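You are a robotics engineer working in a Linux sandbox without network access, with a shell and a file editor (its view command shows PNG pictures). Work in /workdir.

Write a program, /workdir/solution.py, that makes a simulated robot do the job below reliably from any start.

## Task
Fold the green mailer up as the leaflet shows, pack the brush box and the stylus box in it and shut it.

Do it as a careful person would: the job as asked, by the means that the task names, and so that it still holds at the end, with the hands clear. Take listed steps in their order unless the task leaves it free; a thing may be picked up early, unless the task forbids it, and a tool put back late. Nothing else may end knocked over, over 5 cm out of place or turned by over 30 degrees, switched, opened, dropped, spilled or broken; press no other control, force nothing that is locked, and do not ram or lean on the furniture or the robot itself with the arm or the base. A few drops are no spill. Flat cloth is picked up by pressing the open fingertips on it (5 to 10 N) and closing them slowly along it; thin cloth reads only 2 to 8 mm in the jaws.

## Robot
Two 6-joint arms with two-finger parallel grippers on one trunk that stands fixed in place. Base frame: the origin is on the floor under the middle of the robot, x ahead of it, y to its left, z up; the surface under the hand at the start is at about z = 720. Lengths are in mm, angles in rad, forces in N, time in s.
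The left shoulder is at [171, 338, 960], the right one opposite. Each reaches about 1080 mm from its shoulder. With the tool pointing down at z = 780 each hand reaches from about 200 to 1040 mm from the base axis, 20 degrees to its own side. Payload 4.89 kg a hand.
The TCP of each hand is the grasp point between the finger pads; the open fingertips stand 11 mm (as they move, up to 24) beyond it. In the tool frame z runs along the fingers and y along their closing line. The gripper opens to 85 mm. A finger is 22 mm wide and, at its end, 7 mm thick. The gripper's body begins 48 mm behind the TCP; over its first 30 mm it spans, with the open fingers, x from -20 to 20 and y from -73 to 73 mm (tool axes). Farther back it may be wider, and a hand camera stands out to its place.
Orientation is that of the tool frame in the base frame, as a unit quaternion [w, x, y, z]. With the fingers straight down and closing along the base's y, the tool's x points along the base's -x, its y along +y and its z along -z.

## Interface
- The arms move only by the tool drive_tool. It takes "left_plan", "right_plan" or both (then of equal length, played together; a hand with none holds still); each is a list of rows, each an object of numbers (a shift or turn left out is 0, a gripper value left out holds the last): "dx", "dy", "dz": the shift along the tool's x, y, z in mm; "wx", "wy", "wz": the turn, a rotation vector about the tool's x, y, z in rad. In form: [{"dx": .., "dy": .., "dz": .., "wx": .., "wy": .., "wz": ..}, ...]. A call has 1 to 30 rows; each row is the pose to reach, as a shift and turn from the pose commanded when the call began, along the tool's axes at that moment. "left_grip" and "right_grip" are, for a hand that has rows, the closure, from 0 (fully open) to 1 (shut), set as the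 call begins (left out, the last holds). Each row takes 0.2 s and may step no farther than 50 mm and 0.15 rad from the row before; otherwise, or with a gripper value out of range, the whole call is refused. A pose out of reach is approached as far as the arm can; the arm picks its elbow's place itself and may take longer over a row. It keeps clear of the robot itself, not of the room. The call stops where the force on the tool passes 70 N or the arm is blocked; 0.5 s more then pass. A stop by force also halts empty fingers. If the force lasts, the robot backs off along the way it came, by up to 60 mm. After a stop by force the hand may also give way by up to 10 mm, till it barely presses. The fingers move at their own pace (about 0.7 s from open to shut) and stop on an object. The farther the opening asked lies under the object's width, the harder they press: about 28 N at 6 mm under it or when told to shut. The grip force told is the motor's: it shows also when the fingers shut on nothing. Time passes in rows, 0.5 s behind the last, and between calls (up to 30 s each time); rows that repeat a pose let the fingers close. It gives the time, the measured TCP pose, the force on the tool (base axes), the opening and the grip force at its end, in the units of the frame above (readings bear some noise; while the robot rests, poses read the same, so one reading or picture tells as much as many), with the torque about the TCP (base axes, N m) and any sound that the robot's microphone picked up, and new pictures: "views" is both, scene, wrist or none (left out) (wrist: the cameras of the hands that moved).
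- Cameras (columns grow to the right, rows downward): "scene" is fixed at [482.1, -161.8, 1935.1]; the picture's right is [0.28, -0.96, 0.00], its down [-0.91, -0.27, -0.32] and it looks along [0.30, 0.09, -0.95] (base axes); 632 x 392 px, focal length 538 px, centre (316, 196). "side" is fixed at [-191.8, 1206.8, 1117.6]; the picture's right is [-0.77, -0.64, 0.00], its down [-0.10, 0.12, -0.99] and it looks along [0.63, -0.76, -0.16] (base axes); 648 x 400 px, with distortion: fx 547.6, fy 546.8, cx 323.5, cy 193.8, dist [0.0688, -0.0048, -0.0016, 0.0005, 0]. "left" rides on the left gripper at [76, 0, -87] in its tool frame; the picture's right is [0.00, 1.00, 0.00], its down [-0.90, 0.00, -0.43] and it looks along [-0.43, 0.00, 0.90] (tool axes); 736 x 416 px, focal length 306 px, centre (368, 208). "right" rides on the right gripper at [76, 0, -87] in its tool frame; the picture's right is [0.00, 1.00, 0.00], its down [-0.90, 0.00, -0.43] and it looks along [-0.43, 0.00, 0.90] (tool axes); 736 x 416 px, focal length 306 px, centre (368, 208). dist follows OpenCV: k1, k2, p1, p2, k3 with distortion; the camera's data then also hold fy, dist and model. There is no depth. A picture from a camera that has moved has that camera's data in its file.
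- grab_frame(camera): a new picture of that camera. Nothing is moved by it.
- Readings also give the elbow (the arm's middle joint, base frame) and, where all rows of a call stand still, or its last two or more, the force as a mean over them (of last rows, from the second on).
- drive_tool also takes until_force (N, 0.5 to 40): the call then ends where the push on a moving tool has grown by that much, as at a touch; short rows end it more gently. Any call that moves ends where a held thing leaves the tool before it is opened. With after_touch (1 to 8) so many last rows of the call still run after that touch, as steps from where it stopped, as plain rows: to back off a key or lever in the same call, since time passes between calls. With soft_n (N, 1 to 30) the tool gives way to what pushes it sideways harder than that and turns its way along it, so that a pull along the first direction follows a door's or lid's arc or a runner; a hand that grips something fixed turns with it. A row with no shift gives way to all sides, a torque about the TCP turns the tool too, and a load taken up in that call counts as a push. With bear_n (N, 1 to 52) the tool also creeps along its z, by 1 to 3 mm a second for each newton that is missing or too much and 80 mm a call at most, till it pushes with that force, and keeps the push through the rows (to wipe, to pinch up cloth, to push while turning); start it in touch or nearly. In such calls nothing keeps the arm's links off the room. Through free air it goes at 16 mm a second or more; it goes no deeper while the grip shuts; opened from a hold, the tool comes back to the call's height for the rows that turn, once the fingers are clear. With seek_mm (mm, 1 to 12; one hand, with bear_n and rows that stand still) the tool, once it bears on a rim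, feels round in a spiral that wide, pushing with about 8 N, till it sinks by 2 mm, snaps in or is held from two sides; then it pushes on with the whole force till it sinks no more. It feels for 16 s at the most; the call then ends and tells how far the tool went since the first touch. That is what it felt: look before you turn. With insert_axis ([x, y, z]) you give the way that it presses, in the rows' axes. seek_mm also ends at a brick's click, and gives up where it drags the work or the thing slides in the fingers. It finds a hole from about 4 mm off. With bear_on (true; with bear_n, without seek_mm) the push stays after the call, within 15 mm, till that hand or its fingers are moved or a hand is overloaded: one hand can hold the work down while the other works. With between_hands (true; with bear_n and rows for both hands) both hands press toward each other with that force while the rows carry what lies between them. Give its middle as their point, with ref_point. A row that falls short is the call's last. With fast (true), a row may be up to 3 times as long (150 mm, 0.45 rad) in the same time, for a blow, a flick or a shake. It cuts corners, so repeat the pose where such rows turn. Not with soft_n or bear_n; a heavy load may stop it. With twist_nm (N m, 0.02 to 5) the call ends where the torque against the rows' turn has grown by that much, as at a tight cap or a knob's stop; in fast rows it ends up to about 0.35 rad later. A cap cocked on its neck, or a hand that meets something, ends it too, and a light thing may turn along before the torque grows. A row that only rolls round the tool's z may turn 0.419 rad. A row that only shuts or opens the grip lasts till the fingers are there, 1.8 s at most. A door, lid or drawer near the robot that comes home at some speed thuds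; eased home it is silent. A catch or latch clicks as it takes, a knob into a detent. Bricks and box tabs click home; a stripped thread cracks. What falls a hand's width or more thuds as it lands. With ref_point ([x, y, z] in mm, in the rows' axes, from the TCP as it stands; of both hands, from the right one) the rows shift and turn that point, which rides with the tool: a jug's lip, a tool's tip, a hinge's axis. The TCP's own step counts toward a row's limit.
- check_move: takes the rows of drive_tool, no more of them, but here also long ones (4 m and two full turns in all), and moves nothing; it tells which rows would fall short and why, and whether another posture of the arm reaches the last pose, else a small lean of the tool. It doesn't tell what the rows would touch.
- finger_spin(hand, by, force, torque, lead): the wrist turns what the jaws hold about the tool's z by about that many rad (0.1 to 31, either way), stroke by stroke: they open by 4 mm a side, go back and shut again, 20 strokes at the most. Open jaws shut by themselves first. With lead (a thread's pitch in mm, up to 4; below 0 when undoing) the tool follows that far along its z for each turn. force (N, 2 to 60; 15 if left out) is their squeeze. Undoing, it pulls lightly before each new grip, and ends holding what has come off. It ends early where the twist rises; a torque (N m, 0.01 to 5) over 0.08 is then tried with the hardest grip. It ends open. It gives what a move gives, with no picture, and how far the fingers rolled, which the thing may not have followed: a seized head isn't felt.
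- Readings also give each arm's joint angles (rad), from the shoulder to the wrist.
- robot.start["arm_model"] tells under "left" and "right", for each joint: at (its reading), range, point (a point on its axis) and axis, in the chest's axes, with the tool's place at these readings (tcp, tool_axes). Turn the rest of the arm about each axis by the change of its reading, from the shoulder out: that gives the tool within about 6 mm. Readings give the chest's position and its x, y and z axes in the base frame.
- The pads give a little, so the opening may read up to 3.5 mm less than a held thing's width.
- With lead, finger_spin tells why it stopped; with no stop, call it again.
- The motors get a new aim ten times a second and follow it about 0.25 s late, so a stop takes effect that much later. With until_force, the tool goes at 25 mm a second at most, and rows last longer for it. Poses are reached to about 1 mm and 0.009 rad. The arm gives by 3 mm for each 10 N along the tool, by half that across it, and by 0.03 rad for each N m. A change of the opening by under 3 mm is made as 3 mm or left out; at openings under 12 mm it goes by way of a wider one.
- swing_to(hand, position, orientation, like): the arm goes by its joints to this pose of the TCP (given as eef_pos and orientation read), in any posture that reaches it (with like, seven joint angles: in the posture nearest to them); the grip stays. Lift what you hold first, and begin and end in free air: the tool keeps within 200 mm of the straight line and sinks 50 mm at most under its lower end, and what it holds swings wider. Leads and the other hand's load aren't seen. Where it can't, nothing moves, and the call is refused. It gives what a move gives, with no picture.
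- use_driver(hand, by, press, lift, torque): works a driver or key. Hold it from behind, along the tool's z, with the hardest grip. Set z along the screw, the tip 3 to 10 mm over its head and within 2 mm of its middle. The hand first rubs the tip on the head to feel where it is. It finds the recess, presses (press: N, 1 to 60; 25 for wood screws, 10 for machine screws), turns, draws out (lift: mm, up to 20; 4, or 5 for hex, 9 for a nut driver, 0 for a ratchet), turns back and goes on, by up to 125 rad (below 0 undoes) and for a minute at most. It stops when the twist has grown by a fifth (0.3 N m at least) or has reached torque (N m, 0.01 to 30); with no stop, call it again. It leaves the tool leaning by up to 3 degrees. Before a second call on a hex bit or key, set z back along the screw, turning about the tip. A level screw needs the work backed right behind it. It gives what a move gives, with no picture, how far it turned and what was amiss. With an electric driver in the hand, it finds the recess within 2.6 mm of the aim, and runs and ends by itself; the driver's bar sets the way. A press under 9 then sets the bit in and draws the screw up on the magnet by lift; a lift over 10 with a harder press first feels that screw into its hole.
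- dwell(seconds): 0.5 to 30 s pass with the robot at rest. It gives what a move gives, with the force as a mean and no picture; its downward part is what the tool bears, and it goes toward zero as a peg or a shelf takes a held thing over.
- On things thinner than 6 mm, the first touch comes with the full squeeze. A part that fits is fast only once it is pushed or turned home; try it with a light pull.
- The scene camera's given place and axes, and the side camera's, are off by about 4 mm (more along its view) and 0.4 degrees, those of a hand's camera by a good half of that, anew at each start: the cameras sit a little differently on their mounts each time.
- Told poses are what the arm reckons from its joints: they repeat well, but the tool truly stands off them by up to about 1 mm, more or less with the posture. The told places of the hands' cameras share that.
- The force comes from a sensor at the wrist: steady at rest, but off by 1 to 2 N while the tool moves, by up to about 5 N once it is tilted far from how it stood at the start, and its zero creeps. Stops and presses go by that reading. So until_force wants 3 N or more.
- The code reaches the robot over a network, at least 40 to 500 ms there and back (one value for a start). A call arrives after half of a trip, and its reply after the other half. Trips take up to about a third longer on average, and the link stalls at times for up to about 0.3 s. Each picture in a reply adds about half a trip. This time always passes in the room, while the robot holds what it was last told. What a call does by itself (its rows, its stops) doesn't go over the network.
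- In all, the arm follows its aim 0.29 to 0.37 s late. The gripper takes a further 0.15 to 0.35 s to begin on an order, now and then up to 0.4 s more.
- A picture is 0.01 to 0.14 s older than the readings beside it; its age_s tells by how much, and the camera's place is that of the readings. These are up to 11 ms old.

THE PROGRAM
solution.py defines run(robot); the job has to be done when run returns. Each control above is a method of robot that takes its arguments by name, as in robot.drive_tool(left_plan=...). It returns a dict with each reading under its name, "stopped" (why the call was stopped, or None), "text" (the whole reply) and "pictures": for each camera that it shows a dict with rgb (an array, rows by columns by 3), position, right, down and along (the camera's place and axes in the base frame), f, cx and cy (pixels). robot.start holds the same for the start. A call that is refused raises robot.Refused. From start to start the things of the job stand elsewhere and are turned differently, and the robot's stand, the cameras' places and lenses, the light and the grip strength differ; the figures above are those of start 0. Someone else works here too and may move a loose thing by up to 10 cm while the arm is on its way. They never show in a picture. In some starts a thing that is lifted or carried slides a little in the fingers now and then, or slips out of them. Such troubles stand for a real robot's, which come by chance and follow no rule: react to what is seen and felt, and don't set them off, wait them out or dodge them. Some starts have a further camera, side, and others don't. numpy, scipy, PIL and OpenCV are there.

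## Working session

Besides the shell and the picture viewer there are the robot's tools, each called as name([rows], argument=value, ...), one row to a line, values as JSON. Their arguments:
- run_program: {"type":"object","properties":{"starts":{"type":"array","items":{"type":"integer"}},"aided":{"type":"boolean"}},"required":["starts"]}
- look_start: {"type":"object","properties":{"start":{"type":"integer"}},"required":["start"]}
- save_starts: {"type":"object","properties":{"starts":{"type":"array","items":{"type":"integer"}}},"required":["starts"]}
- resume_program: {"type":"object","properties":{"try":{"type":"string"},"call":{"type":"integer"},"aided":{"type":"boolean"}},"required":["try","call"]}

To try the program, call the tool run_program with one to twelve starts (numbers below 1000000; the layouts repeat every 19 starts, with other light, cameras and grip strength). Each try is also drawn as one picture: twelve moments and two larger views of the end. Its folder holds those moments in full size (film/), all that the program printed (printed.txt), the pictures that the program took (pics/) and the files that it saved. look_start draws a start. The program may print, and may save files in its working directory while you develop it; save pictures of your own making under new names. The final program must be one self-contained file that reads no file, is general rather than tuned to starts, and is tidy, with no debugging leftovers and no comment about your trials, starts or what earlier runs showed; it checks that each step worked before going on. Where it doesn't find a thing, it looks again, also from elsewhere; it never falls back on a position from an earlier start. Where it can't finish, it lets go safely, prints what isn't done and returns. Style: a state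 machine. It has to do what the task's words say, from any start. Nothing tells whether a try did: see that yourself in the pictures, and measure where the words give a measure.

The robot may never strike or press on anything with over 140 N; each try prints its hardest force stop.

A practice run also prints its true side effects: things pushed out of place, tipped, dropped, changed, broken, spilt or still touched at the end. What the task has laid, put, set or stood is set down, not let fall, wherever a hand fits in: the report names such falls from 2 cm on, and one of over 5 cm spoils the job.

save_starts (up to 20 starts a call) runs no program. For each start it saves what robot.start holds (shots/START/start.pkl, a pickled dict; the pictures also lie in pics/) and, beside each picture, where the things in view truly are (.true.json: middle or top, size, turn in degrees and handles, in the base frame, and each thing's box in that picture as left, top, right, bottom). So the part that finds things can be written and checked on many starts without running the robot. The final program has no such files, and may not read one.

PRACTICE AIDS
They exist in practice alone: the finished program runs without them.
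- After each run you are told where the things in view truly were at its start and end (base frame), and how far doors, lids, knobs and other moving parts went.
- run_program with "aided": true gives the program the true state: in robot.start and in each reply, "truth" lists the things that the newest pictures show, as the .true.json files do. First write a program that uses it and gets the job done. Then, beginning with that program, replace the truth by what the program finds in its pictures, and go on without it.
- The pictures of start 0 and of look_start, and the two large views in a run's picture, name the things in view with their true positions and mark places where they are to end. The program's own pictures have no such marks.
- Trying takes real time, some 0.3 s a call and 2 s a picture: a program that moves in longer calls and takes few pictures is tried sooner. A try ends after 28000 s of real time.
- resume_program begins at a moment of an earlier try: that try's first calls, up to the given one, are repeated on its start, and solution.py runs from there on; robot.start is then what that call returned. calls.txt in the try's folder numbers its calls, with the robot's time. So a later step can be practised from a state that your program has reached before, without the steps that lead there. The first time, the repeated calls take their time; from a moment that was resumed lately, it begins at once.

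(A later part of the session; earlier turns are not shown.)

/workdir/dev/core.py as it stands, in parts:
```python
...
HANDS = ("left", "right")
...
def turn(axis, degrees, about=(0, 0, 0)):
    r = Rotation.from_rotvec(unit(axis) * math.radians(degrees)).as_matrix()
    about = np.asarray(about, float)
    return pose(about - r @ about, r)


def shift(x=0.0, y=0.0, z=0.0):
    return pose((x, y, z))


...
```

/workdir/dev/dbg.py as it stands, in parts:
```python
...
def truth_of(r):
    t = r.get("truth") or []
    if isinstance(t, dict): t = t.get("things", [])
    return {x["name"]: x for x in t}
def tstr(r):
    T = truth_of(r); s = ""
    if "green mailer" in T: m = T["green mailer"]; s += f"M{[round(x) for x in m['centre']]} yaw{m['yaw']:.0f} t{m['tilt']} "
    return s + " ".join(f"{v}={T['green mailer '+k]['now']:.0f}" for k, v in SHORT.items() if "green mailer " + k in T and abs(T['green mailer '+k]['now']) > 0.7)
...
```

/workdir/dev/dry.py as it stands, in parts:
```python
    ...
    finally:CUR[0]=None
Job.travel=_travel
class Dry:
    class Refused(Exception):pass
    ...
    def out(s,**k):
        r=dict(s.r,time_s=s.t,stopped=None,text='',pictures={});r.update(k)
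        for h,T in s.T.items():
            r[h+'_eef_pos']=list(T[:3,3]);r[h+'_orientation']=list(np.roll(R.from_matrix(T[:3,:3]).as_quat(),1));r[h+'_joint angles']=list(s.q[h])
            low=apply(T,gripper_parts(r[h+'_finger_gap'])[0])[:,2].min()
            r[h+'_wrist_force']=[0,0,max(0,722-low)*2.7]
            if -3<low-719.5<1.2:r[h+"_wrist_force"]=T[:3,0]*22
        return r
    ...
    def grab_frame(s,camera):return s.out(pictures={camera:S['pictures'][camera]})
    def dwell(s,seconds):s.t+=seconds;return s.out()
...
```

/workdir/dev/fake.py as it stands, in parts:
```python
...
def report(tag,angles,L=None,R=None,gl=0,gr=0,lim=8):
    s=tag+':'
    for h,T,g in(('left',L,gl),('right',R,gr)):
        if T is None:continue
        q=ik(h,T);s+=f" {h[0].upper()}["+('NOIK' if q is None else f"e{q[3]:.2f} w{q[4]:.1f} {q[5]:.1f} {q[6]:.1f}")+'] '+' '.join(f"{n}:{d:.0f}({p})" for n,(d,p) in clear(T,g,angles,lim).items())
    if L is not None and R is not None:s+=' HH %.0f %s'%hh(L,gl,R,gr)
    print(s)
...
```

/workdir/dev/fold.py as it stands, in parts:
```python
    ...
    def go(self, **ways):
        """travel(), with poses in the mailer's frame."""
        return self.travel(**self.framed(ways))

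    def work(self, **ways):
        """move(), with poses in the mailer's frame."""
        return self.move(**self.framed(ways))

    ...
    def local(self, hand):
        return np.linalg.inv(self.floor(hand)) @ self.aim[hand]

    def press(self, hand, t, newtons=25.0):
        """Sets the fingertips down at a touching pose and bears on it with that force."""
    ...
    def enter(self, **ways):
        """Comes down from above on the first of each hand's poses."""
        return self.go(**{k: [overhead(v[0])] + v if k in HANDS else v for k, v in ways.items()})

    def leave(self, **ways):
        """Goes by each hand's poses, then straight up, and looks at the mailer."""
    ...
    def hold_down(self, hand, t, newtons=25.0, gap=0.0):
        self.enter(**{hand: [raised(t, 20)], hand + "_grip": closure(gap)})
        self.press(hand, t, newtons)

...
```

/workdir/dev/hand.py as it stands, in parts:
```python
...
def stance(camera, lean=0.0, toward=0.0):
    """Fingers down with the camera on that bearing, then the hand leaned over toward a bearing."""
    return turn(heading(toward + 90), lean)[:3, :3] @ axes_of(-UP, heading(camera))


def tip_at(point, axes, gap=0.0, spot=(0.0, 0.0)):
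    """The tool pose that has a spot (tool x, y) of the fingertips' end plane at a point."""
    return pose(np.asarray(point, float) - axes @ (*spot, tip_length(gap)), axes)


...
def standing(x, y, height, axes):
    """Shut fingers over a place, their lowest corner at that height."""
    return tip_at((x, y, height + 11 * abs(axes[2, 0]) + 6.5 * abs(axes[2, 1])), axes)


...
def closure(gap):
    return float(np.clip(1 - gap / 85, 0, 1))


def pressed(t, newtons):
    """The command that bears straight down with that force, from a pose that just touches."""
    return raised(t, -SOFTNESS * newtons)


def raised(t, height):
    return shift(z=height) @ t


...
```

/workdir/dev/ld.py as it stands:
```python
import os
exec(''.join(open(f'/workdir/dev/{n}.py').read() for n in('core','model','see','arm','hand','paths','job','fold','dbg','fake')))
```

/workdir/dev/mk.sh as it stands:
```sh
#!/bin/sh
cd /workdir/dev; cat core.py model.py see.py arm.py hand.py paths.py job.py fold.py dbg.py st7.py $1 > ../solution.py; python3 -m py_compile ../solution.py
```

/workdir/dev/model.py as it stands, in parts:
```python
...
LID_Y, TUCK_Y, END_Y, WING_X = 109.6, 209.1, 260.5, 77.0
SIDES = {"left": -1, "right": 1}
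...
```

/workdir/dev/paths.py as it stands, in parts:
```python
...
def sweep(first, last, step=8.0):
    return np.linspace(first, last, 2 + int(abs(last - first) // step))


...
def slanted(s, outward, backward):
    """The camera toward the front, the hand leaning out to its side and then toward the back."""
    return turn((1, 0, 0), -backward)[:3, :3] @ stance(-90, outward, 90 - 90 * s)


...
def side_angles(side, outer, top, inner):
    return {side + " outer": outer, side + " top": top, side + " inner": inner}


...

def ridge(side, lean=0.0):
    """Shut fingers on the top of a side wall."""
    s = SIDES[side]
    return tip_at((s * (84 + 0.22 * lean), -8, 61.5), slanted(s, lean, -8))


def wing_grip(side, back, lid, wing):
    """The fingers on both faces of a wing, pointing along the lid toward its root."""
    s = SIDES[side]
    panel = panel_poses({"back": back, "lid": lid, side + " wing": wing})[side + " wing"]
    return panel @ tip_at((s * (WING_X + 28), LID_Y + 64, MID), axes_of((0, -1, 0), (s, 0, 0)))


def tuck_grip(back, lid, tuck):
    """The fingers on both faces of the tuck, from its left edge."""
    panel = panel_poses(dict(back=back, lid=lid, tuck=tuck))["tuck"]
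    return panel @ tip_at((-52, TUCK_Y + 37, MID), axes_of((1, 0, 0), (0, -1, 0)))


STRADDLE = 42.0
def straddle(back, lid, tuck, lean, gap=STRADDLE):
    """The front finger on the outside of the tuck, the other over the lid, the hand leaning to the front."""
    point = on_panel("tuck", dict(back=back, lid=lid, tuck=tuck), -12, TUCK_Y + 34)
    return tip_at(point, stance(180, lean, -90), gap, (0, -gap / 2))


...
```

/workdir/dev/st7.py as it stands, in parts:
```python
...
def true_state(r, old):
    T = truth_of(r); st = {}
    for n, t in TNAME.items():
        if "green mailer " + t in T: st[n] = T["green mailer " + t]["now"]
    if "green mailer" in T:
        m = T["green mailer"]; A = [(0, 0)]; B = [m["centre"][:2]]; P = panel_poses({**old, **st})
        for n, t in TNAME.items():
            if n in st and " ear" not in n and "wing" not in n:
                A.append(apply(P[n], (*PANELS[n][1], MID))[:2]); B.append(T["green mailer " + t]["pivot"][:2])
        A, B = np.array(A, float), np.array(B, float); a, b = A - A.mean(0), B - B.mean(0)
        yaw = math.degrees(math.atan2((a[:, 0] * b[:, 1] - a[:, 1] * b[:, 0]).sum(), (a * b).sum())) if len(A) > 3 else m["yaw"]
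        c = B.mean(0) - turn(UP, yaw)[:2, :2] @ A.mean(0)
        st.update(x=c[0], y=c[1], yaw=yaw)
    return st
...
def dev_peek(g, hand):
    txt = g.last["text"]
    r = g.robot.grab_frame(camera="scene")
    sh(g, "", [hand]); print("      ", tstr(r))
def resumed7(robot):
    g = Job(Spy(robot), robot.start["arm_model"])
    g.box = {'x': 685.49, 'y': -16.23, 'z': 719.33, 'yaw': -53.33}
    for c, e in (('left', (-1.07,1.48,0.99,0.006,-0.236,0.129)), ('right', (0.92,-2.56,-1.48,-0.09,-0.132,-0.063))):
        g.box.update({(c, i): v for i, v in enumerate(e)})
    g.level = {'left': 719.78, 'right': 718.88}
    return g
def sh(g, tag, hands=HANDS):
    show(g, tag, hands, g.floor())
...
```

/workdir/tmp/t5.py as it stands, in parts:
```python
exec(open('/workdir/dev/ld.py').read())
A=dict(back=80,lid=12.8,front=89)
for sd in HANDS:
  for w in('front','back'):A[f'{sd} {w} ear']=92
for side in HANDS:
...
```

View /workdir/tmp/a.png

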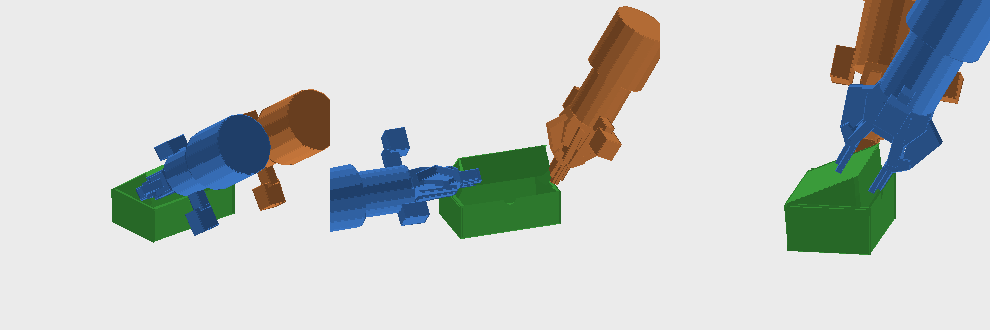

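```bash
cd /workdir/dev && tail -2 ../runs/029_start7/calls.txt && cat >> fold.py <<'E'

    def seat(self, side):
        self.hold_down(side, ridge(side), 20)
        dev_peek(self, side)
        self.leave(**{side: [raised(ridge(side), 20)]})

    def fold_wings(self):
        back, lid = self.box["back"], self.box["lid"]
        upright, lowered = 87 - back, 143 - back

        def both(*stages, away=0.0, newtons=0.0):
            return {h: [pressed(wing_grip(h, back, *stage) @ shift(z=-away), newtons) for stage in stages] for h in HANDS}

        def grips(gap):
            return {h + "_grip": closure(gap) for h in HANDS}
        self.enter(**{h: both((lid, 0), away=45)[h] + both((lid, 0))[h] for h in HANDS}, **grips(30), rest=1)
        sh(self, "around")
        self.work(**both((lid, 0)), **grips(0), rest=6)
        sh(self, "pinched")
        self.work(**both((upright, 0), newtons=4), step=8, rest=1)
        sh(self, "upright"); dev_peek(self, "left")
        self.work(**both(*((upright, w) for w in sweep(0, 93, 6)), newtons=4), rest=1)
        sh(self, "folded"); dev_peek(self, "left")
        self.work(**both(*((a, 93) for a in sweep(upright, lowered, 4)), newtons=4), rest=1)
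        sh(self, "lowered"); dev_peek(self, "left")
        self.work(**both((lowered, 90)), **grips(14), rest=4)
        dev_peek(self, "left")
        self.box.update({"lid": lowered - 8, "left wing": 88.0, "right wing": 88.0})
        self.leave(**both((lowered, 90), away=110))

    def fold_tuck(self):
        back, lid = self.box["back"], self.box["lid"]
        self.hold_down("right", ridge("right", 28), 20)
        t = tuck_grip(back, lid, 0)
        self.go(left=[raised(t @ shift(z=-50), 80), t @ shift(z=-50), t], left_grip=closure(30), rest=1)
        sh(self, "around")
        self.work(left=t, left_grip=1, rest=6)
        sh(self, "pinched"); dev_peek(self, "left")
        self.work(left=[tuck_grip(back, lid, a) for a in sweep(0, 88, 6)], rest=1)
        sh(self, "bent"); dev_peek(self, "left")
        self.last = self.robot.dwell(seconds=5)
        self.work(left=[tuck_grip(back, lid, a) for a in sweep(88, 50, 7)])
        t = tuck_grip(back, lid, 50)
        self.work(left=t, left_grip=closure(16), rest=4)
        self.box["tuck"] = 50.0
        self.leave(left=[t @ shift(z=-50), raised(t @ shift(z=-50), 80)])

    def shut_lid(self):
        back, lid, tuck = self.box["back"], self.box["lid"], self.box["tuck"]
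        lean = back + lid - 126
        way = [straddle(back, lid, a, lean + 11) for a in sweep(tuck - 15, 108, 8)]
        self.enter(left=[raised(way[0], 15)], left_grip=closure(STRADDLE))
        self.work(left=way, step=8, rest=1)
        sh(self, "tucked"); dev_peek(self, "left")
        self.work(left=[straddle(back, a, 108, back + a - 126) for a in sweep(lid, 156 - back, 4)], step=8, rest=1)
        sh(self, "entered"); dev_peek(self, "left")
        self.leave(left=[self.local("left") @ shift(z=-40)])
        top = standing(-12, -35, 61, stance(180))
        self.enter(left=[raised(top, 55)], left_grip=1)
        self.work(left=[raised(top, 20), top], step=5, rest=1)
        sh(self, "shut"); dev_peek(self, "left")
        self.work(left=[raised(top, -6)], step=3, rest=1)
        sh(self, "home"); dev_peek(self, "left")
        self.last = self.robot.dwell(seconds=5)
        self.box.update(lid=180 - back, tuck=88.0)
        self.leave(left=[raised(top, 30)], right=[raised(ridge("right", 28), 30)])
        self.last = self.robot.dwell(seconds=20)
        dev_peek(self, "left")
E
cat > e8.py <<'E'
def run(robot):
    g = resumed7(robot); g.box.update({'x': 682.8, 'y': -15.9, 'yaw': -52.0, 'back': 85, 'lid': 12.4, 'tuck': 0, 'front': 90})
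    for s in HANDS:
        g.box.update(side_angles(s, 90.0, 80.0, 100.0)); g.box.update({s + ' front ear': 90, s + ' back ear': 90})
    g.seat("left")
    g.seat("right")
    g.fold_wings()
    g.fold_tuck()
    g.shut_lid()
E
sed -i 's/            if -3<low-719.5<1.2:r\[h+"_wrist_force"\]=T\[:3,0\]\*22/            if -3<low-719.5<1.2:r[h+"_wrist_force"]=T[:3,0]*22+(0,0,5)/' dry.py
python3 - <<'E'
s=open('/workdir/dev/dry.py').read()
s=s.replace("Job.travel=_travel","Job.travel=_travel\nJob.press=lambda s,h,t,n=0:s.work(**{h:t})")
open('/workdir/dev/dry.py','w').write(s)
E
./mk.sh e8.py; python3 dry.py
```

```text
229 529.9 s drive_tool
230 532.6 s drive_tool
dry ok 29 calls 118 scall 1 line 819 rows 11: {('left', 'tuck'): (2, 'block', 10)}
call 3 line 823 rows 17: {('left', 'tuck'): (2, 'block', 0)}
call 4 line 819 rows 10: {('right', 'tuck'): (2, 'block', 9)}
call 6 line 823 rows 17: {('right', 'tuck'): (2, 'block', 0)}
call 14 line 819 rows 14: {('right', 'right wing'): (3, 'back', 13)}
call 25 line 823 rows 12: {('left', 'lid'): (4, 'pad', 0), ('left', 'tuck'): (0, 'pad', 0)}
call 26 line 819 rows 7: {('left', 'tuck'): (0, 'back+pad', 6)}
```

```bash
cd /workdir/dev && sed -i 's/return tip_at((s \* (84 + 0.22 \* lean), -8, 61.5), slanted(s, lean, -8))/return tip_at((s * (84 + 0.22 * lean), -8, 63), slanted(s, lean, -12))/' paths.py && ./mk.sh e8.py; python3 dry.py
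```

```text
dry ok 29 calls 118 scall 14 line 819 rows 14: {('right', 'right wing'): (3, 'back', 13)}
call 25 line 823 rows 12: {('left', 'lid'): (4, 'pad', 0), ('left', 'tuck'): (0, 'pad', 0)}
call 26 line 819 rows 7: {('left', 'tuck'): (0, 'back+pad', 6)}
```

resume_program(try="029_start7", call=230, aided=true)

```text
start 7: the program crashed; ended at 589 s after 27 calls; force stops 0; side effects: none; picture: runs/030_start7/film.png
truly, at the start (base frame, mm): green mailer middle [826.0, -2.0, 721.0], turned 91.0 degrees; brush box middle [947.0, -244.0, 729.0], turned 63.0 degrees; green mailer inside top [822.0, -2.0, 723.0], turned 91.0 degrees; stylus box middle [931.0, 276.0, 729.0], turned -68.0 degrees; green mailer left lid wing middle [667.0, -102.0, 721.0], turned to 0.0 degrees (shut 90.0, open 0.0); green mailer left inner wall middle [828.0, -183.0, 721.0], turned to -0.0 degrees (shut 90.0, open 0.0); green mailer left back ear middle [748.0, -110.0, 721.0], turned to 0.0 degrees (shut 90.0, open 0.0); green mailer left wall top middle [827.0, -152.0, 721.0], turned to -0.0 degrees (shut 90.0, open 0.0); green mailer left outer wall middle [827.0, -119.0, 721.0], turned to -0.0 degrees (shut 90.0, open 0.0); green mailer right lid wing middle [665.0, 94.0, 721.0], turned to 0.0 degrees (shut 90.0, open 0.0); green mailer right inner wall middle [823.0, 180.0, 721.0], turned to -0.0 degrees (shut 90.0, open 0.0); green mailer lid middle [666.0, -4.0, 721.0], turned to -0.0 degrees (shut 90.0, open 0.0); green mailer right back ear middle [745.0, 105.0, 721.0], turned to 0.0 degrees (shut 90.0, open 0.0); green mailer tuck flap middle [591.0, -5.0, 721.0], turned to -0.0 degrees (shut 90.0, open 0.0); green mailer right wall top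 middle [824.0, 148.0, 721.0], turned to -0.0 degrees (shut 90.0, open 0.0); green mailer back wall middle [745.0, -3.0, 721.0], turned to -0.0 degrees (shut 90.0, open 0.0)
truly, at the end (base frame, mm): green mailer middle [637.0, -88.0, 721.0], turned -48.0 degrees; brush box middle [947.0, -244.0, 729.0], turned 63.0 degrees; green mailer inside top [640.0, -85.0, 723.0], turned -48.0 degrees; stylus box middle [931.0, 276.0, 729.0], turned -68.0 degrees; green mailer right back ear middle [716.0, -132.0, 749.0], turned to 89.4 degrees (shut 90.0, open 0.0); green mailer right lid wing middle [710.0, -144.0, 820.0], turned to 52.0 degrees (shut 90.0, open 0.0); green mailer right wall top middle [694.0, -151.0, 780.0], turned to 89.3 degrees (shut 90.0, open 0.0); green mailer right inner wall middle [692.0, -148.0, 751.0], turned to 90.0 degrees (shut 90.0, open 0.0); green mailer right outer wall middle [697.0, -154.0, 751.0], turned to 89.5 degrees (shut 90.0, open 0.0); green mailer back wall middle [676.0, -54.0, 751.0], turned to 90.6 degrees (shut 90.0, open 0.0); green mailer lid middle [661.0, -67.0, 826.0], turned to 21.8 degrees (shut 90.0, open 0.0); green mailer right front ear middle [673.0, -171.0, 749.0], turned to 89.4 degrees (shut 90.0, open 0.0); green mailer front wall middle [599.0, -122.0, 750.0], turned to 90.1 degrees (shut 90.0, open 0.0); green mailer tuck flap middle [640.0, -86.0, 895.0], turned to 0.0 degrees (shut 90.0, open 0.0); green mailer left back ear middle [602.0, -5.0, 749.0], turned to 89.5 degrees (shut 90.0, open 0.0); green mailer left inner wall middle [583.0, -27.0, 751.0], turned to 86.5 degrees (shut 90.0, open 0.0)
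truly, parts that move: green mailer left lid wing turns from 90 (shut) to 0 (open) degrees: 0 at the start, 0 to 93.1 on the way, 52.3 at the end; green mailer left inner wall turns from 90 (shut) to 0 (open) degrees: -0 at the start, -0 to 99.8 on the way, 86.5 at the end; green mailer left back ear turns from 90 (shut) to 0 (open) degrees: 0 at the start, 0 to 90 on the way, 89.5 at the end; green mailer left wall top turns from 90 (shut) to 0 (open) degrees: -0 at the start, -0 to 92.8 on the way, 92.8 at the end; green mailer left outer wall turns from 90 (shut) to 0 (open) degrees: -0 at the start, -0 to 90.4 on the way, 89.5 at the end; green mailer right lid wing turns from 90 (shut) to 0 (open) degrees: 0 at the start, -0.3 to 92.3 on the way, 52 at the end; green mailer right inner wall turns from 90 (shut) to 0 (open) degrees: -0 at the start, -0 to 109.5 on the way, 90 at the end; green mailer lid turns from 90 (shut) to 0 (open) degrees: -0 at the start, -0 to 52.7 on the way, 21.8 at the end
id=12.4(+0.4) tuck=-0.0(-0.3) lfe=89.4(+0.0) lo=89.5(+2.7) lt=92.8(+0.2) li=86.5(+0.0) rfe=89.4(+0.1) ro=89.5(+0.9) rt=89.1(-10.7) ri=90.2(+10.5) x=682.8(-0.6) y=-16.3(-0.5) yaw=-52.0(-0.4)
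[557] around: L p[-105.3   39.9  122.6] f[ 0.4 -0.6  1. ] g30.1 R p[105.9  39.5 120.9] f[ 1.3 -0.3 -0.5] g30.1
[560] pinched: L p[-105.1   39.7  122.6] f[ 0.1 -0.4  1.3] g2.8 R p[105.7  39.4 121.1] f[ 1.2 -0.1  0. ] g2.8
[562] upright: L p[-105.6   56.5  123. ] f[-0.7 -1.1  2.2] g2.8 R p[105.6  55.1 121.4] f[0.3 0.2 0.3] g2.8
[562] : L p[-105.6   56.5  123. ] f[-0.7 -1.1  2.2] g2.8
       M[675, -22, 731] yaw-53 t11 lbe=89 rbe=89 lo=90 ro=90 lt=93 rt=89 li=86 ri=90 lid=9
[566] folded: L p[-76.   28.6 123.8] f[ 0.1 -0.5  0.5] g3.1 R p[ 75.9  27.6 122.3] f[ 0.2 -0.  -0.3] g3.1
[566] : L p[-76.   28.6 123.8] f[ 0.1 -0.5  0.5] g3.1
       M[674, -22, 733] yaw-53 t12 lbe=89 rbe=89 lo=90 ro=90 lt=93 rt=89 li=86 ri=90 lid=10 lw=93 rw=92
[571] lowered: L p[-76.  -15.1  74.7] f[ 2.  -1.8  4.9] g3.1 R p[ 76.2 -16.1  73.6] f[ 0.6  0.2 -1.1] g3.1
[571] : L p[-76.  -15.1  74.7] f[ 2.  -1.8  4.9] g3.1
       M[685, -15, 721] yaw-53 t0 lfe=89 rfe=89 rbe=90 lo=90 ro=90 lt=93 rt=89 li=86 ri=90 lw=93 rw=92
[573] : L p[-77.4 -14.8  75.6] f[ 0.8 -2.3  1.9] g13.9
       M[685, -15, 721] yaw-53 t0 lfe=89 rfe=89 lbe=90 rbe=90 lo=90 ro=90 lt=93 rt=89 li=86 ri=90 lw=83 rw=83
   >> drive_tool 577.5 heard: thud
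      off left [-0.2 -0.1  0.1] [ 0.1 -0.2  0.1]
      off right [-0.7 -0.9 -0.3] [ 0.2 -0.3  0. ]
[578] look 0.04 lid=21.5(+24.3) tuck=0.0(-0.8) lbe=89.5(+0.5) lo=89.5(-0.6) lt=92.8(-0.0) lw=52.4(+35.6) rfe=89.4(+0.0) rbe=89.4(+0.6) ro=89.5(+0.0) rt=89.1(+0.0) ri=90.2(+0.0) rw=52.5(+34.5) x=653.0(+30.7) y=-73.4(+57.4) yaw=-37.4(-14.4)
Traceback (most recent call last):
  File "solution.py", line 1117, in run
    g.fold_tuck()
    ~~~~~~~~~~~^^
  File "solution.py", line 991, in fold_tuck
    self.hold_down("right", ridge("right", 28), 20)
    ~~~~~~~~~~~~~~^^^^^^^^^^^^^^^^^^^^^^^^^^^^^^^^^
  File "solution.py", line 840, in hold_down
    self.press(hand, t, newtons)
    ~~~~~~~~~~^^^^^^^^^^^^^^^^^^
  File "solution.py", line 815, in press
    raise Trouble("the %s hand finds nothing firm to hold down" % hand)
<run_path>.Trouble: the right hand finds nothing firm to hold down
```

```bash
cd /workdir && head -14 runs/030_start7/printed.txt; sed -n '231,260p' runs/030_start7/calls.txt | tr '\n' ';'; ls runs/030_start7/pics | grep png | tr '\n' ' '
```

```text
   >> drive_tool 539.5 heard: click
[540] : L p[-83.3  -7.9  62.9] f[ 0.8 -2.8 16.7] g0.0 | heard: click
       M[682, -16, 721] yaw-52 t0 F=90 B=88 lfe=90 lbe=90 lo=90 lt=93 rt=78 li=86 ri=101 lid=12 lw=1
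      off left [ 0.7 -0.1 -0.2] [ 0.1  0.  -0.1]
[544] look 0.82 lid=12.4(+1.7) tuck=-0.0(-0.8) lfe=89.4(+0.6) lo=89.5(+1.5) lt=92.8(-12.8) li=86.5(+13.5) rfe=89.5(+0.5) ro=89.6(+2.1) rt=78.4(+1.9) ri=100.7(-0.7) x=682.1(+1.4) y=-15.9(-0.3) yaw=-52.0(-0.0)
   >> drive_tool 550.7 heard: click
[551] : R p[84.7 -8.4 62.3] f[-0.4 -3.6 15.8] g0.0 | heard: click
       M[683, -16, 722] yaw-52 t0 F=90 B=89 rfe=89 rbe=89 ro=90 lt=93 rt=89 li=86 ri=90 lid=12
      off right [ 0.1 -0.2 -0.2] [-0.1 -0.3  0.3]
[555] look 0.80 lid=12.4(+0.4) tuck=-0.0(-0.3) lfe=89.4(+0.0) lo=89.5(+2.7) lt=92.8(+0.2) li=86.5(+0.0) rfe=89.4(+0.1) ro=89.5(+0.9) rt=89.1(-10.7) ri=90.2(+10.5) x=682.8(-0.6) y=-16.3(-0.5) yaw=-52.0(-0.4)
[557] around: L p[-105.3   39.9  122.6] f[ 0.4 -0.6  1. ] g30.1 R p[105.9  39.5 120.9] f[ 1.3 -0.3 -0.5] g30.1
[560] pinched: L p[-105.1   39.7  122.6] f[ 0.1 -0.4  1.3] g2.8 R p[105.7  39.4 121.1] f[ 1.2 -0.1  0. ] g2.8
[562] upright: L p[-105.6   56.5  123. ] f[-0.7 -1.1  2.2] g2.8 R p[105.6  55.1 121.4] f[0.3 0.2 0.3] g2.8
[562] : L p[-105.6   56.5  123. ] f[-0.7 -1.1  2.2] g2.8
231 536.2 s drive_tool;232 537.6 s drive_tool;233 539.5 s drive_tool;234 539.6 s grab_frame;235 543.8 s drive_tool;236 547.5 s drive_tool;237 548.8 s drive_tool;238 550.7 s drive_tool;239 550.8 s grab_frame;240 555.0 s drive_tool;241 557.4 s drive_tool;242 560.4 s drive_tool;243 561.9 s drive_tool;244 562.0 s grab_frame;245 566.4 s drive_tool;246 566.5 s grab_frame;247 570.6 s drive_tool;248 570.8 s grab_frame;249 572.6 s drive_tool;250 572.7 s grab_frame;251 577.5 s drive_tool;252 581.3 s drive_tool;253 582.6 s drive_tool;254 584.5 s drive_tool;255 585.8 s drive_tool;256 587.1 s drive_tool;257 588.5 s drive_tool;282_left.png 286_scene.png 287_left.png 291_scene.png 292_right.png 296_scene.png 298_scene.png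 300_scene.png 302_scene.png 303_left.png 303_right.png 
```

View /workdir/runs/030_start7/film.png

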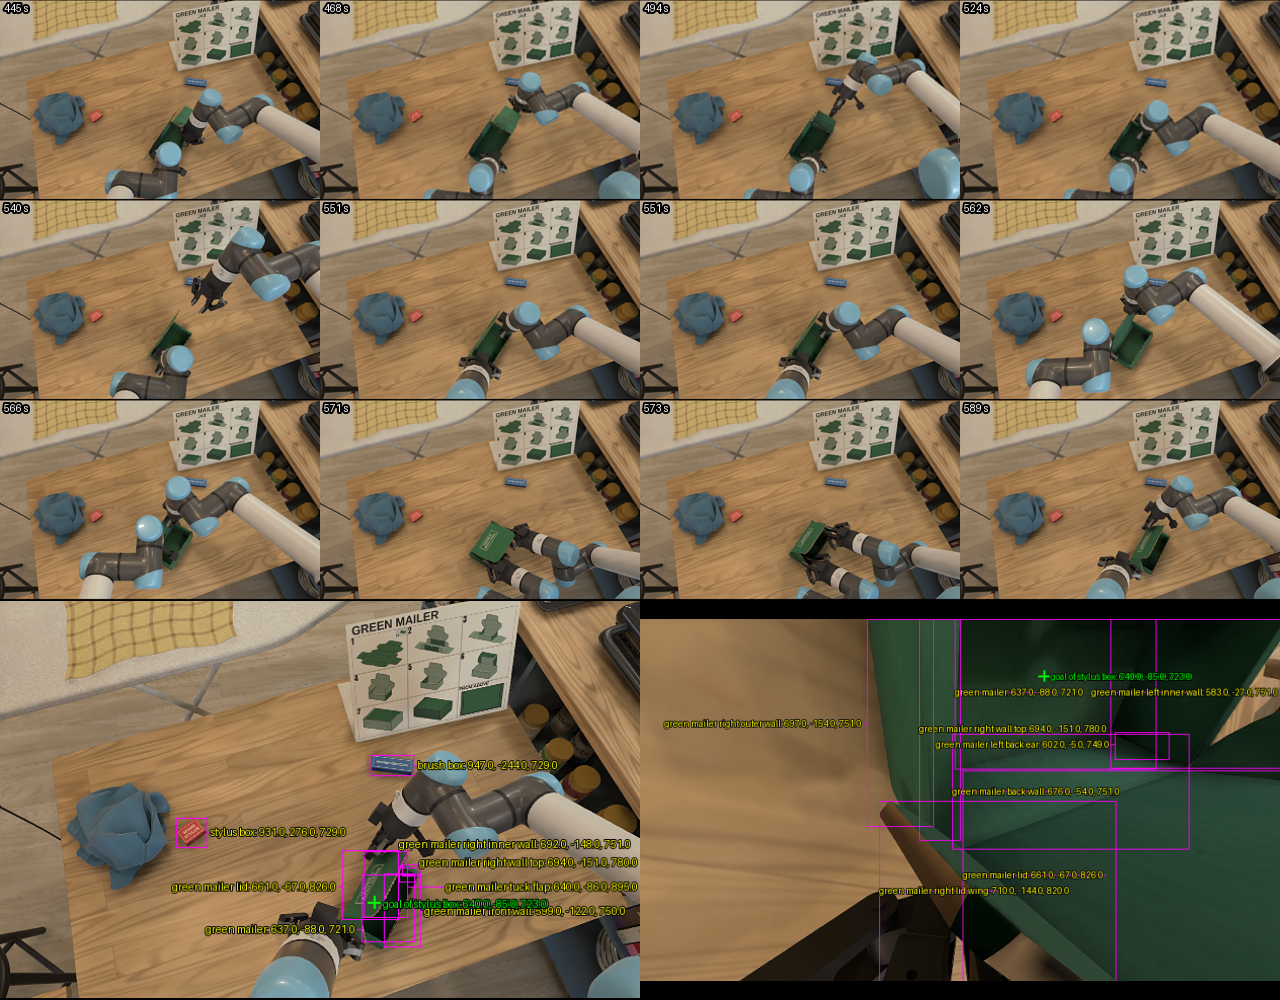

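```bash
cd /workdir/dev && python3 - <<'E'
s=open('fold.py').read()
old=s[s.index("    def fold_wings"):s.index("    def fold_tuck")]
new='''    def fold_wings(self):
        back, lid = self.box["back"], self.box["lid"]
        upright, lowered, eased = min(lid, 95 - back), 146 - back, 131 - back

        def both(*stages, away=0.0, newtons=0.0):
            return {h: [pressed(wing_grip(h, back, *stage) @ shift(z=-away), newtons) for stage in stages] for h in HANDS}

        def grips(gap):
            return {h + "_grip": closure(gap) for h in HANDS}
        self.enter(**{h: both((lid, 0), away=45)[h] + both((lid, 0))[h] for h in HANDS}, **grips(30), rest=1)
        self.work(**both((lid, 0)), **grips(0), rest=6)
        self.work(**both((lid, 0), (upright, 0), newtons=7), step=4, rest=1)
        sh(self, "upright"); dev_peek(self, "left")
        self.work(**both(*((upright, w) for w in sweep(0, 92, 6)), newtons=7), rest=1)
        sh(self, "folded"); dev_peek(self, "left")
        self.work(**both(*((a, 92) for a in sweep(upright, lowered, 4)), newtons=3), rest=1)
        sh(self, "lowered"); dev_peek(self, "left")
        self.last = self.robot.dwell(seconds=8)
        self.work(**both(*((a, 92) for a in sweep(lowered, eased, 4)), (eased, 87)), rest=2)
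        sh(self, "eased"); dev_peek(self, "left")
        self.work(**both((eased, 87)), **grips(44), rest=5)
        dev_peek(self, "left")
        self.box.update({"lid": eased - 4, "left wing": 88.0, "right wing": 88.0})
        self.leave(**both((eased, 87), away=110))

'''
s=s.replace(old,new)
open('fold.py','w').write(s)
s=open('st7.py').read()
s=s.replace('''    sh(g, "", [hand]); print("      ", tstr(r))''','''    T = truth_of(r)
    if LIDPEEK:
        for c in ("left", "right"):
            if not all("green mailer " + k in T for k in ("lid", "tuck flap", "left lid wing")): T.update(truth_of(g.robot.grab_frame(camera=c)))
        T = {k: v for k, v in T.items() if not any(w in k for w in ("ear", "outer", "inner", "wall top"))}
    sh(g, "", [hand]); print("      ", tstr({"truth": list(T.values())}))''')
s+="LIDPEEK = True\n"
open('st7.py','w').write(s)
E
cat > e8.py <<'E'
def run(robot):
    g = resumed7(robot); g.box.update({'x': 682.5, 'y': -16.3, 'yaw': -52.1, 'back': 89, 'lid': 12.4, 'tuck': 0, 'front': 90})
    for s in HANDS:
        g.box.update(side_angles(s, 90.0, 90.0, 90.0)); g.box.update({s + ' front ear': 90, s + ' back ear': 90})
    g.fold_wings()
    if g.box["left wing"] < 80: return
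    g.fold_tuck()
    g.shut_lid()
E
./mk.sh e8.py; python3 dry.py
```

```text
dry ok 24 calls 113 scall 9 line 819 rows 14: {('right', 'lid'): (4, 'back', 12), ('right', 'right wing'): (3, 'back', 13)}
call 20 line 823 rows 12: {('left', 'tuck'): (0, 'back+pad', 0)}
call 21 line 819 rows 7: {('left', 'tuck'): (0, 'back+pad', 6)}
```

resume_program(try="030_start7", call=240, aided=true)

```text
start 7: the program crashed; ended at 600 s after 21 calls; force stops 0; side effects: post box right side is still touched; picture: runs/031_start7/film.png
truly, at the start (base frame, mm): green mailer middle [826.0, -2.0, 721.0], turned 91.0 degrees; brush box middle [947.0, -244.0, 729.0], turned 63.0 degrees; green mailer inside top [822.0, -2.0, 723.0], turned 91.0 degrees; stylus box middle [931.0, 276.0, 729.0], turned -68.0 degrees; green mailer left lid wing middle [667.0, -102.0, 721.0], turned to 0.0 degrees (shut 90.0, open 0.0); green mailer left inner wall middle [828.0, -183.0, 721.0], turned to -0.0 degrees (shut 90.0, open 0.0); green mailer left back ear middle [748.0, -110.0, 721.0], turned to 0.0 degrees (shut 90.0, open 0.0); green mailer left wall top middle [827.0, -152.0, 721.0], turned to -0.0 degrees (shut 90.0, open 0.0); green mailer left outer wall middle [827.0, -119.0, 721.0], turned to -0.0 degrees (shut 90.0, open 0.0); green mailer right lid wing middle [665.0, 94.0, 721.0], turned to 0.0 degrees (shut 90.0, open 0.0); green mailer right inner wall middle [823.0, 180.0, 721.0], turned to -0.0 degrees (shut 90.0, open 0.0); green mailer lid middle [666.0, -4.0, 721.0], turned to -0.0 degrees (shut 90.0, open 0.0); green mailer right back ear middle [745.0, 105.0, 721.0], turned to 0.0 degrees (shut 90.0, open 0.0); green mailer tuck flap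 middle [591.0, -5.0, 721.0], turned to -0.0 degrees (shut 90.0, open 0.0); green mailer right wall top middle [824.0, 148.0, 721.0], turned to -0.0 degrees (shut 90.0, open 0.0); green mailer back wall middle [745.0, -3.0, 721.0], turned to -0.0 degrees (shut 90.0, open 0.0)
truly, at the end (base frame, mm): green mailer middle [681.0, -11.0, 722.0], turned -53.0 degrees; brush box middle [947.0, -244.0, 729.0], turned 63.0 degrees; green mailer inside top [685.0, -9.0, 723.0], turned -53.0 degrees; stylus box middle [931.0, 276.0, 729.0], turned -68.0 degrees; green mailer right wall top middle [733.0, -79.0, 780.0], turned to 89.1 degrees (shut 90.0, open 0.0); green mailer right lid wing middle [734.0, -70.0, 811.0], turned to 85.4 degrees (shut 90.0, open 0.0); green mailer right outer wall middle [735.0, -81.0, 751.0], turned to 89.5 degrees (shut 90.0, open 0.0); green mailer right inner wall middle [731.0, -76.0, 751.0], turned to 90.2 degrees (shut 90.0, open 0.0); green mailer right front ear middle [710.0, -96.0, 749.0], turned to 89.4 degrees (shut 90.0, open 0.0); green mailer lid middle [700.0, 3.0, 822.0], turned to 31.4 degrees (shut 90.0, open 0.0); green mailer front wall middle [641.0, -42.0, 750.0], turned to 90.1 degrees (shut 90.0, open 0.0); green mailer back wall middle [722.0, 20.0, 751.0], turned to 91.1 degrees (shut 90.0, open 0.0); green mailer tuck flap middle [668.0, -21.0, 885.0], turned to -0.0 degrees (shut 90.0, open 0.0); green mailer left lid wing middle [638.0, 55.0, 811.0], turned to 85.0 degrees (shut 90.0, open 0.0); green mailer left wall top middle [630.0, 57.0, 779.0], turned to 92.8 degrees (shut 90.0, open 0.0); green mailer left inner wall middle [632.0, 54.0, 751.0], turned to 86.5 degrees (shut 90.0, open 0.0)
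truly, parts that move: green mailer left lid wing turns from 90 (shut) to 0 (open) degrees: 0 at the start, 0 to 92.3 on the way, 85 at the end; green mailer left inner wall turns from 90 (shut) to 0 (open) degrees: -0 at the start, -0 to 99.2 on the way, 86.5 at the end; green mailer left back ear turns from 90 (shut) to 0 (open) degrees: 0 at the start, 0 to 90 on the way, 89.4 at the end; green mailer left wall top turns from 90 (shut) to 0 (open) degrees: -0 at the start, -0 to 92.8 on the way, 92.8 at the end; green mailer left outer wall turns from 90 (shut) to 0 (open) degrees: -0 at the start, -0 to 90.4 on the way, 89.5 at the end; green mailer right lid wing turns from 90 (shut) to 0 (open) degrees: 0 at the start, 0 to 91.6 on the way, 85.4 at the end; green mailer right inner wall turns from 90 (shut) to 0 (open) degrees: -0 at the start, -0 to 100.9 on the way, 90.2 at the end; green mailer lid turns from 90 (shut) to 0 (open) degrees: -0 at the start, -0 to 55.4 on the way, 31.4 at the end
[562] upright: L p[-106.    46.6  123.2] f[-1.4 -1.2  7. ] g2.8 R p[105.3  45.9 122.3] f[-0.5  0.4  3.2] g2.8
[562] : L p[-106.    46.6  123.2] f[-1.4 -1.2  7. ] g2.8
       M[683, -17, 722] yaw-52 t1 lid=7
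[566] folded: L p[-76.2  18.9 120.1] f[0.8 0.  5.5] g3.1 R p[ 76.7  18.8 119.6] f[ 2.1 -0.2  3.2] g2.8
[566] : L p[-76.2  18.9 120.1] f[0.8 0.  5.5] g3.1
       M[681, -16, 724] yaw-53 t2 lid=9 lw=92 rw=91
[570] lowered: L p[-76.9 -16.8  70.9] f[ 1.1 -3.   1.7] g2.8 R p[ 75.8 -17.1  71.5] f[1.7 0.4 1.6] g2.8
[570] : L p[-76.9 -16.8  70.9] f[ 1.1 -3.   1.7] g2.8
       M[683, -14, 722] yaw-53 t0 lid=55 lw=92 rw=92
[582] eased: L p[-79.4 -11.7  89.4] f[ 3.1 -2.7  0.9] g2.8 R p[ 78.1 -11.5  89. ] f[-0.4  0.5 -1.2] g3.1
[582] : L p[-79.4 -11.7  89.4] f[ 3.1 -2.7  0.9] g2.8
       M[684, -14, 723] yaw-52 t1 lid=40 lw=87 rw=87
[584] : L p[-79.6 -11.3  89. ] f[ 1.3 -2.   0.6] g44.0
       M[684, -14, 721] yaw-52 t0 lid=40 lw=87 rw=87
      off left [-0.1  0.  -0. ] [ 0.2 -0.1 -0. ]
      off right [-1.2 -0.3 -0.7] [-0.1  0.2 -0.1]
[589] look 0.66 F=90.1(-0.1) lid=40.5(-0.0) tuck=-0.0(-2.6) lbe=89.4(+0.6) lo=89.5(+0.3) lt=92.8(-2.8) li=86.5(+3.5) lw=87.4(-3.3) ro=89.5(+1.2) rt=89.1(+0.9) ri=90.2(-0.2) rw=87.4(-4.4) x=683.7(-0.4) y=-14.4(-0.8) yaw=-52.2(-0.8)
Traceback (most recent call last):
  File "solution.py", line 1123, in run
    g.fold_tuck()
    ~~~~~~~~~~~^^
  File "solution.py", line 992, in fold_tuck
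    self.hold_down("right", ridge("right", 28), 20)
    ~~~~~~~~~~~~~~^^^^^^^^^^^^^^^^^^^^^^^^^^^^^^^^^
  File "solution.py", line 840, in hold_down
    self.press(hand, t, newtons)
    ~~~~~~~~~~^^^^^^^^^^^^^^^^^^
  File "solution.py", line 815, in press
    raise Trouble("the %s hand finds nothing firm to hold down" % hand)
<run_path>.Trouble: the right hand finds nothing firm to hold down
```

```bash
cd /workdir/dev && python3 - <<'E'
s=open('paths.py').read()
old=s[s.index("def ridge("):s.index("def wing_grip")]
new='''def ridge(side):
    """Shut fingers on the top of a side wall, clear of the lid and its wing."""
    s = SIDES[side]
    return tip_at((s * 92, -4, 60.5), turn((1, 0, 0), -4)[:3, :3] @ stance(90 - 90 * s, 15, 90 - 90 * s))


'''
s=s.replace(old,new).replace("-12, TUCK_Y + 34)","-25, TUCK_Y + 34)")
open('paths.py','w').write(s)
s=open('fold.py').read()
s=s.replace('ridge("right", 28)','ridge("right")').replace("standing(-12, -35, 61","standing(-25, -35, 61")
open('fold.py','w').write(s)
E
cat > ../tmp/t6.py <<'E'
exec(open('/workdir/dev/ld.py').read())
A=dict(back=90,front=90)
for sd in HANDS:
  A.update(side_angles(sd,90,90,90))
  for w in('front','back'):A[f'{sd} {w} ear']=90
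def st(lid,w=0,t=0): return {**A,'lid':lid,'tuck':t,'left wing':w,'right wing':w}
R=ridge('right')
for lid in (0,12,30,40,50):
  for up in (0,20,60):
    report(f'ridge {lid} {up}',st(lid,88 if lid>20 else 0,0),None,raised(R,up),3,0,lim=12)
for lid,t,lean in((40,45,15),(40,108,4),(66,108,30)):
    L=straddle(90,lid,t,lean);report(f'V {lid} {t}',st(lid,88,t),L,R,STRADDLE,0,lim=9)
E
python3 ../tmp/t6.py | sed 's/right outer.*right inner:[0-9]*([a-z+]*)//'; sed -n '241,262p' ../runs/031_start7/calls.txt | tr '\n' ';'
```

```text
ridge 0 0: R[e1.22 w1.9 1.4 -2.0]  right wing:0(link)
ridge 0 20: R[e1.20 w1.9 1.4 -2.0] right wing:4(link)
ridge 0 60: R[e1.17 w1.8 1.4 -2.0] 
ridge 12 0: R[e1.22 w1.9 1.4 -2.0] tuck:0(block)  right wing:0(link+palm)
ridge 12 20: R[e1.20 w1.9 1.4 -2.0] tuck:0(block) right wing:0(link)
ridge 12 60: R[e1.17 w1.8 1.4 -2.0] 
ridge 30 0: R[e1.22 w1.9 1.4 -2.0] lid:9(inlink) tuck:2(block)  right wing:2(pad)
ridge 30 20: R[e1.20 w1.9 1.4 -2.0] lid:6(inlink) right wing:2(pad)
ridge 30 60: R[e1.17 w1.8 1.4 -2.0] lid:7(back+pad) tuck:11(inlink) right wing:2(pad)
ridge 40 0: R[e1.22 w1.9 1.4 -2.0] lid:6(inlink)  right wing:1(pad)
ridge 40 20: R[e1.20 w1.9 1.4 -2.0] lid:6(inlink) tuck:11(inlink) right wing:2(pad)
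ridge 40 60: R[e1.17 w1.8 1.4 -2.0] lid:3(pad) tuck:11(pad) right wing:3(pad)
ridge 50 0: R[e1.22 w1.9 1.4 -2.0] lid:6(inlink)  right wing:2(pad)
ridge 50 20: R[e1.20 w1.9 1.4 -2.0] lid:7(pad) right wing:2(pad)
ridge 50 60: R[e1.17 w1.8 1.4 -2.0] lid:9(pad) right wing:10(pad)
V 40 45: L[e1.44 w2.2 1.8 -0.4] tuck:0(pad) R[e1.22 w1.9 1.4 -2.0] lid:6(inlink)  right wing:1(pad) HH 58 block/block
V 40 108: L[e1.39 w2.1 1.6 -0.5] lid:0(pad) tuck:0(pad) R[e1.22 w1.9 1.4 -2.0] lid:6(inlink)  right wing:1(pad) HH 37 block/block
V 66 108: L[e1.54 w2.5 2.1 -0.4] front:4(pad) lid:0(pad) tuck:0(pad) R[e1.22 w1.9 1.4 -2.0] lid:7(pad)  right wing:2(pad) HH 60 block/block
241 557.3 s drive_tool;242 560.2 s drive_tool;243 562.0 s drive_tool;244 562.1 s grab_frame;245 566.5 s drive_tool;246 566.6 s grab_frame;247 570.4 s drive_tool;248 570.5 s grab_frame;249 570.8 s grab_frame;250 579.5 s dwell;251 581.8 s drive_tool;252 581.9 s grab_frame;253 584.5 s drive_tool;254 584.6 s grab_frame;255 588.8 s drive_tool;256 592.6 s drive_tool;257 593.9 s drive_tool;258 595.8 s drive_tool;259 597.1 s drive_tool;260 598.4 s drive_tool;261 599.8 s drive_tool;
```

```bash
cd /workdir/dev && python3 - <<'E'
s=open('paths.py').read()
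s=s.replace("tip_at((s * 92, -4, 60.5)","tip_at((s * 95, -4, 59.5)")
s=s.replace('''def ridge(side):''','''def wall_top(side):
    """Shut fingers upright on the top of a side wall."""
    return tip_at((SIDES[side] * 84, -8, 63), slanted(SIDES[side], 0, -12))


def ridge(side):''')
open('paths.py','w').write(s)
s=open('fold.py').read()
s=s.replace('''        self.hold_down("right", ridge("right"), 20)
''','''        hold = ridge("right")
        self.enter(right=[hold @ shift(z=-70), hold @ shift(z=-12)], right_grip=1)
        self.press("right", hold, 20)
        sh(self, "held")
''').replace('right=[raised(ridge("right"), 30)]','right=[ridge("right") @ shift(z=-70)]').replace("ridge(side)","wall_top(side)")
open('fold.py','w').write(s)
E
cat > e8.py <<'E'
def run(robot):
    g = resumed7(robot); g.box.update({'x': 683.4, 'y': -15.0, 'yaw': -52.6, 'back': 90, 'lid': 40.5, 'tuck': 0, 'front': 90, 'left wing': 88, 'right wing': 88})
    for s in HANDS:
        g.box.update(side_angles(s, 90.0, 90.0, 90.0)); g.box.update({s + ' front ear': 90, s + ' back ear': 90})
    g.fold_tuck()
    g.shut_lid()
E
./mk.sh e8.py; python3 dry.py
```

```text
dry ok 16 calls 80 scall 12 line 828 rows 12: {('left', 'tuck'): (0, 'back+pad', 0)}
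call 13 line 824 rows 7: {('left', 'tuck'): (0, 'back+pad', 6)}
```

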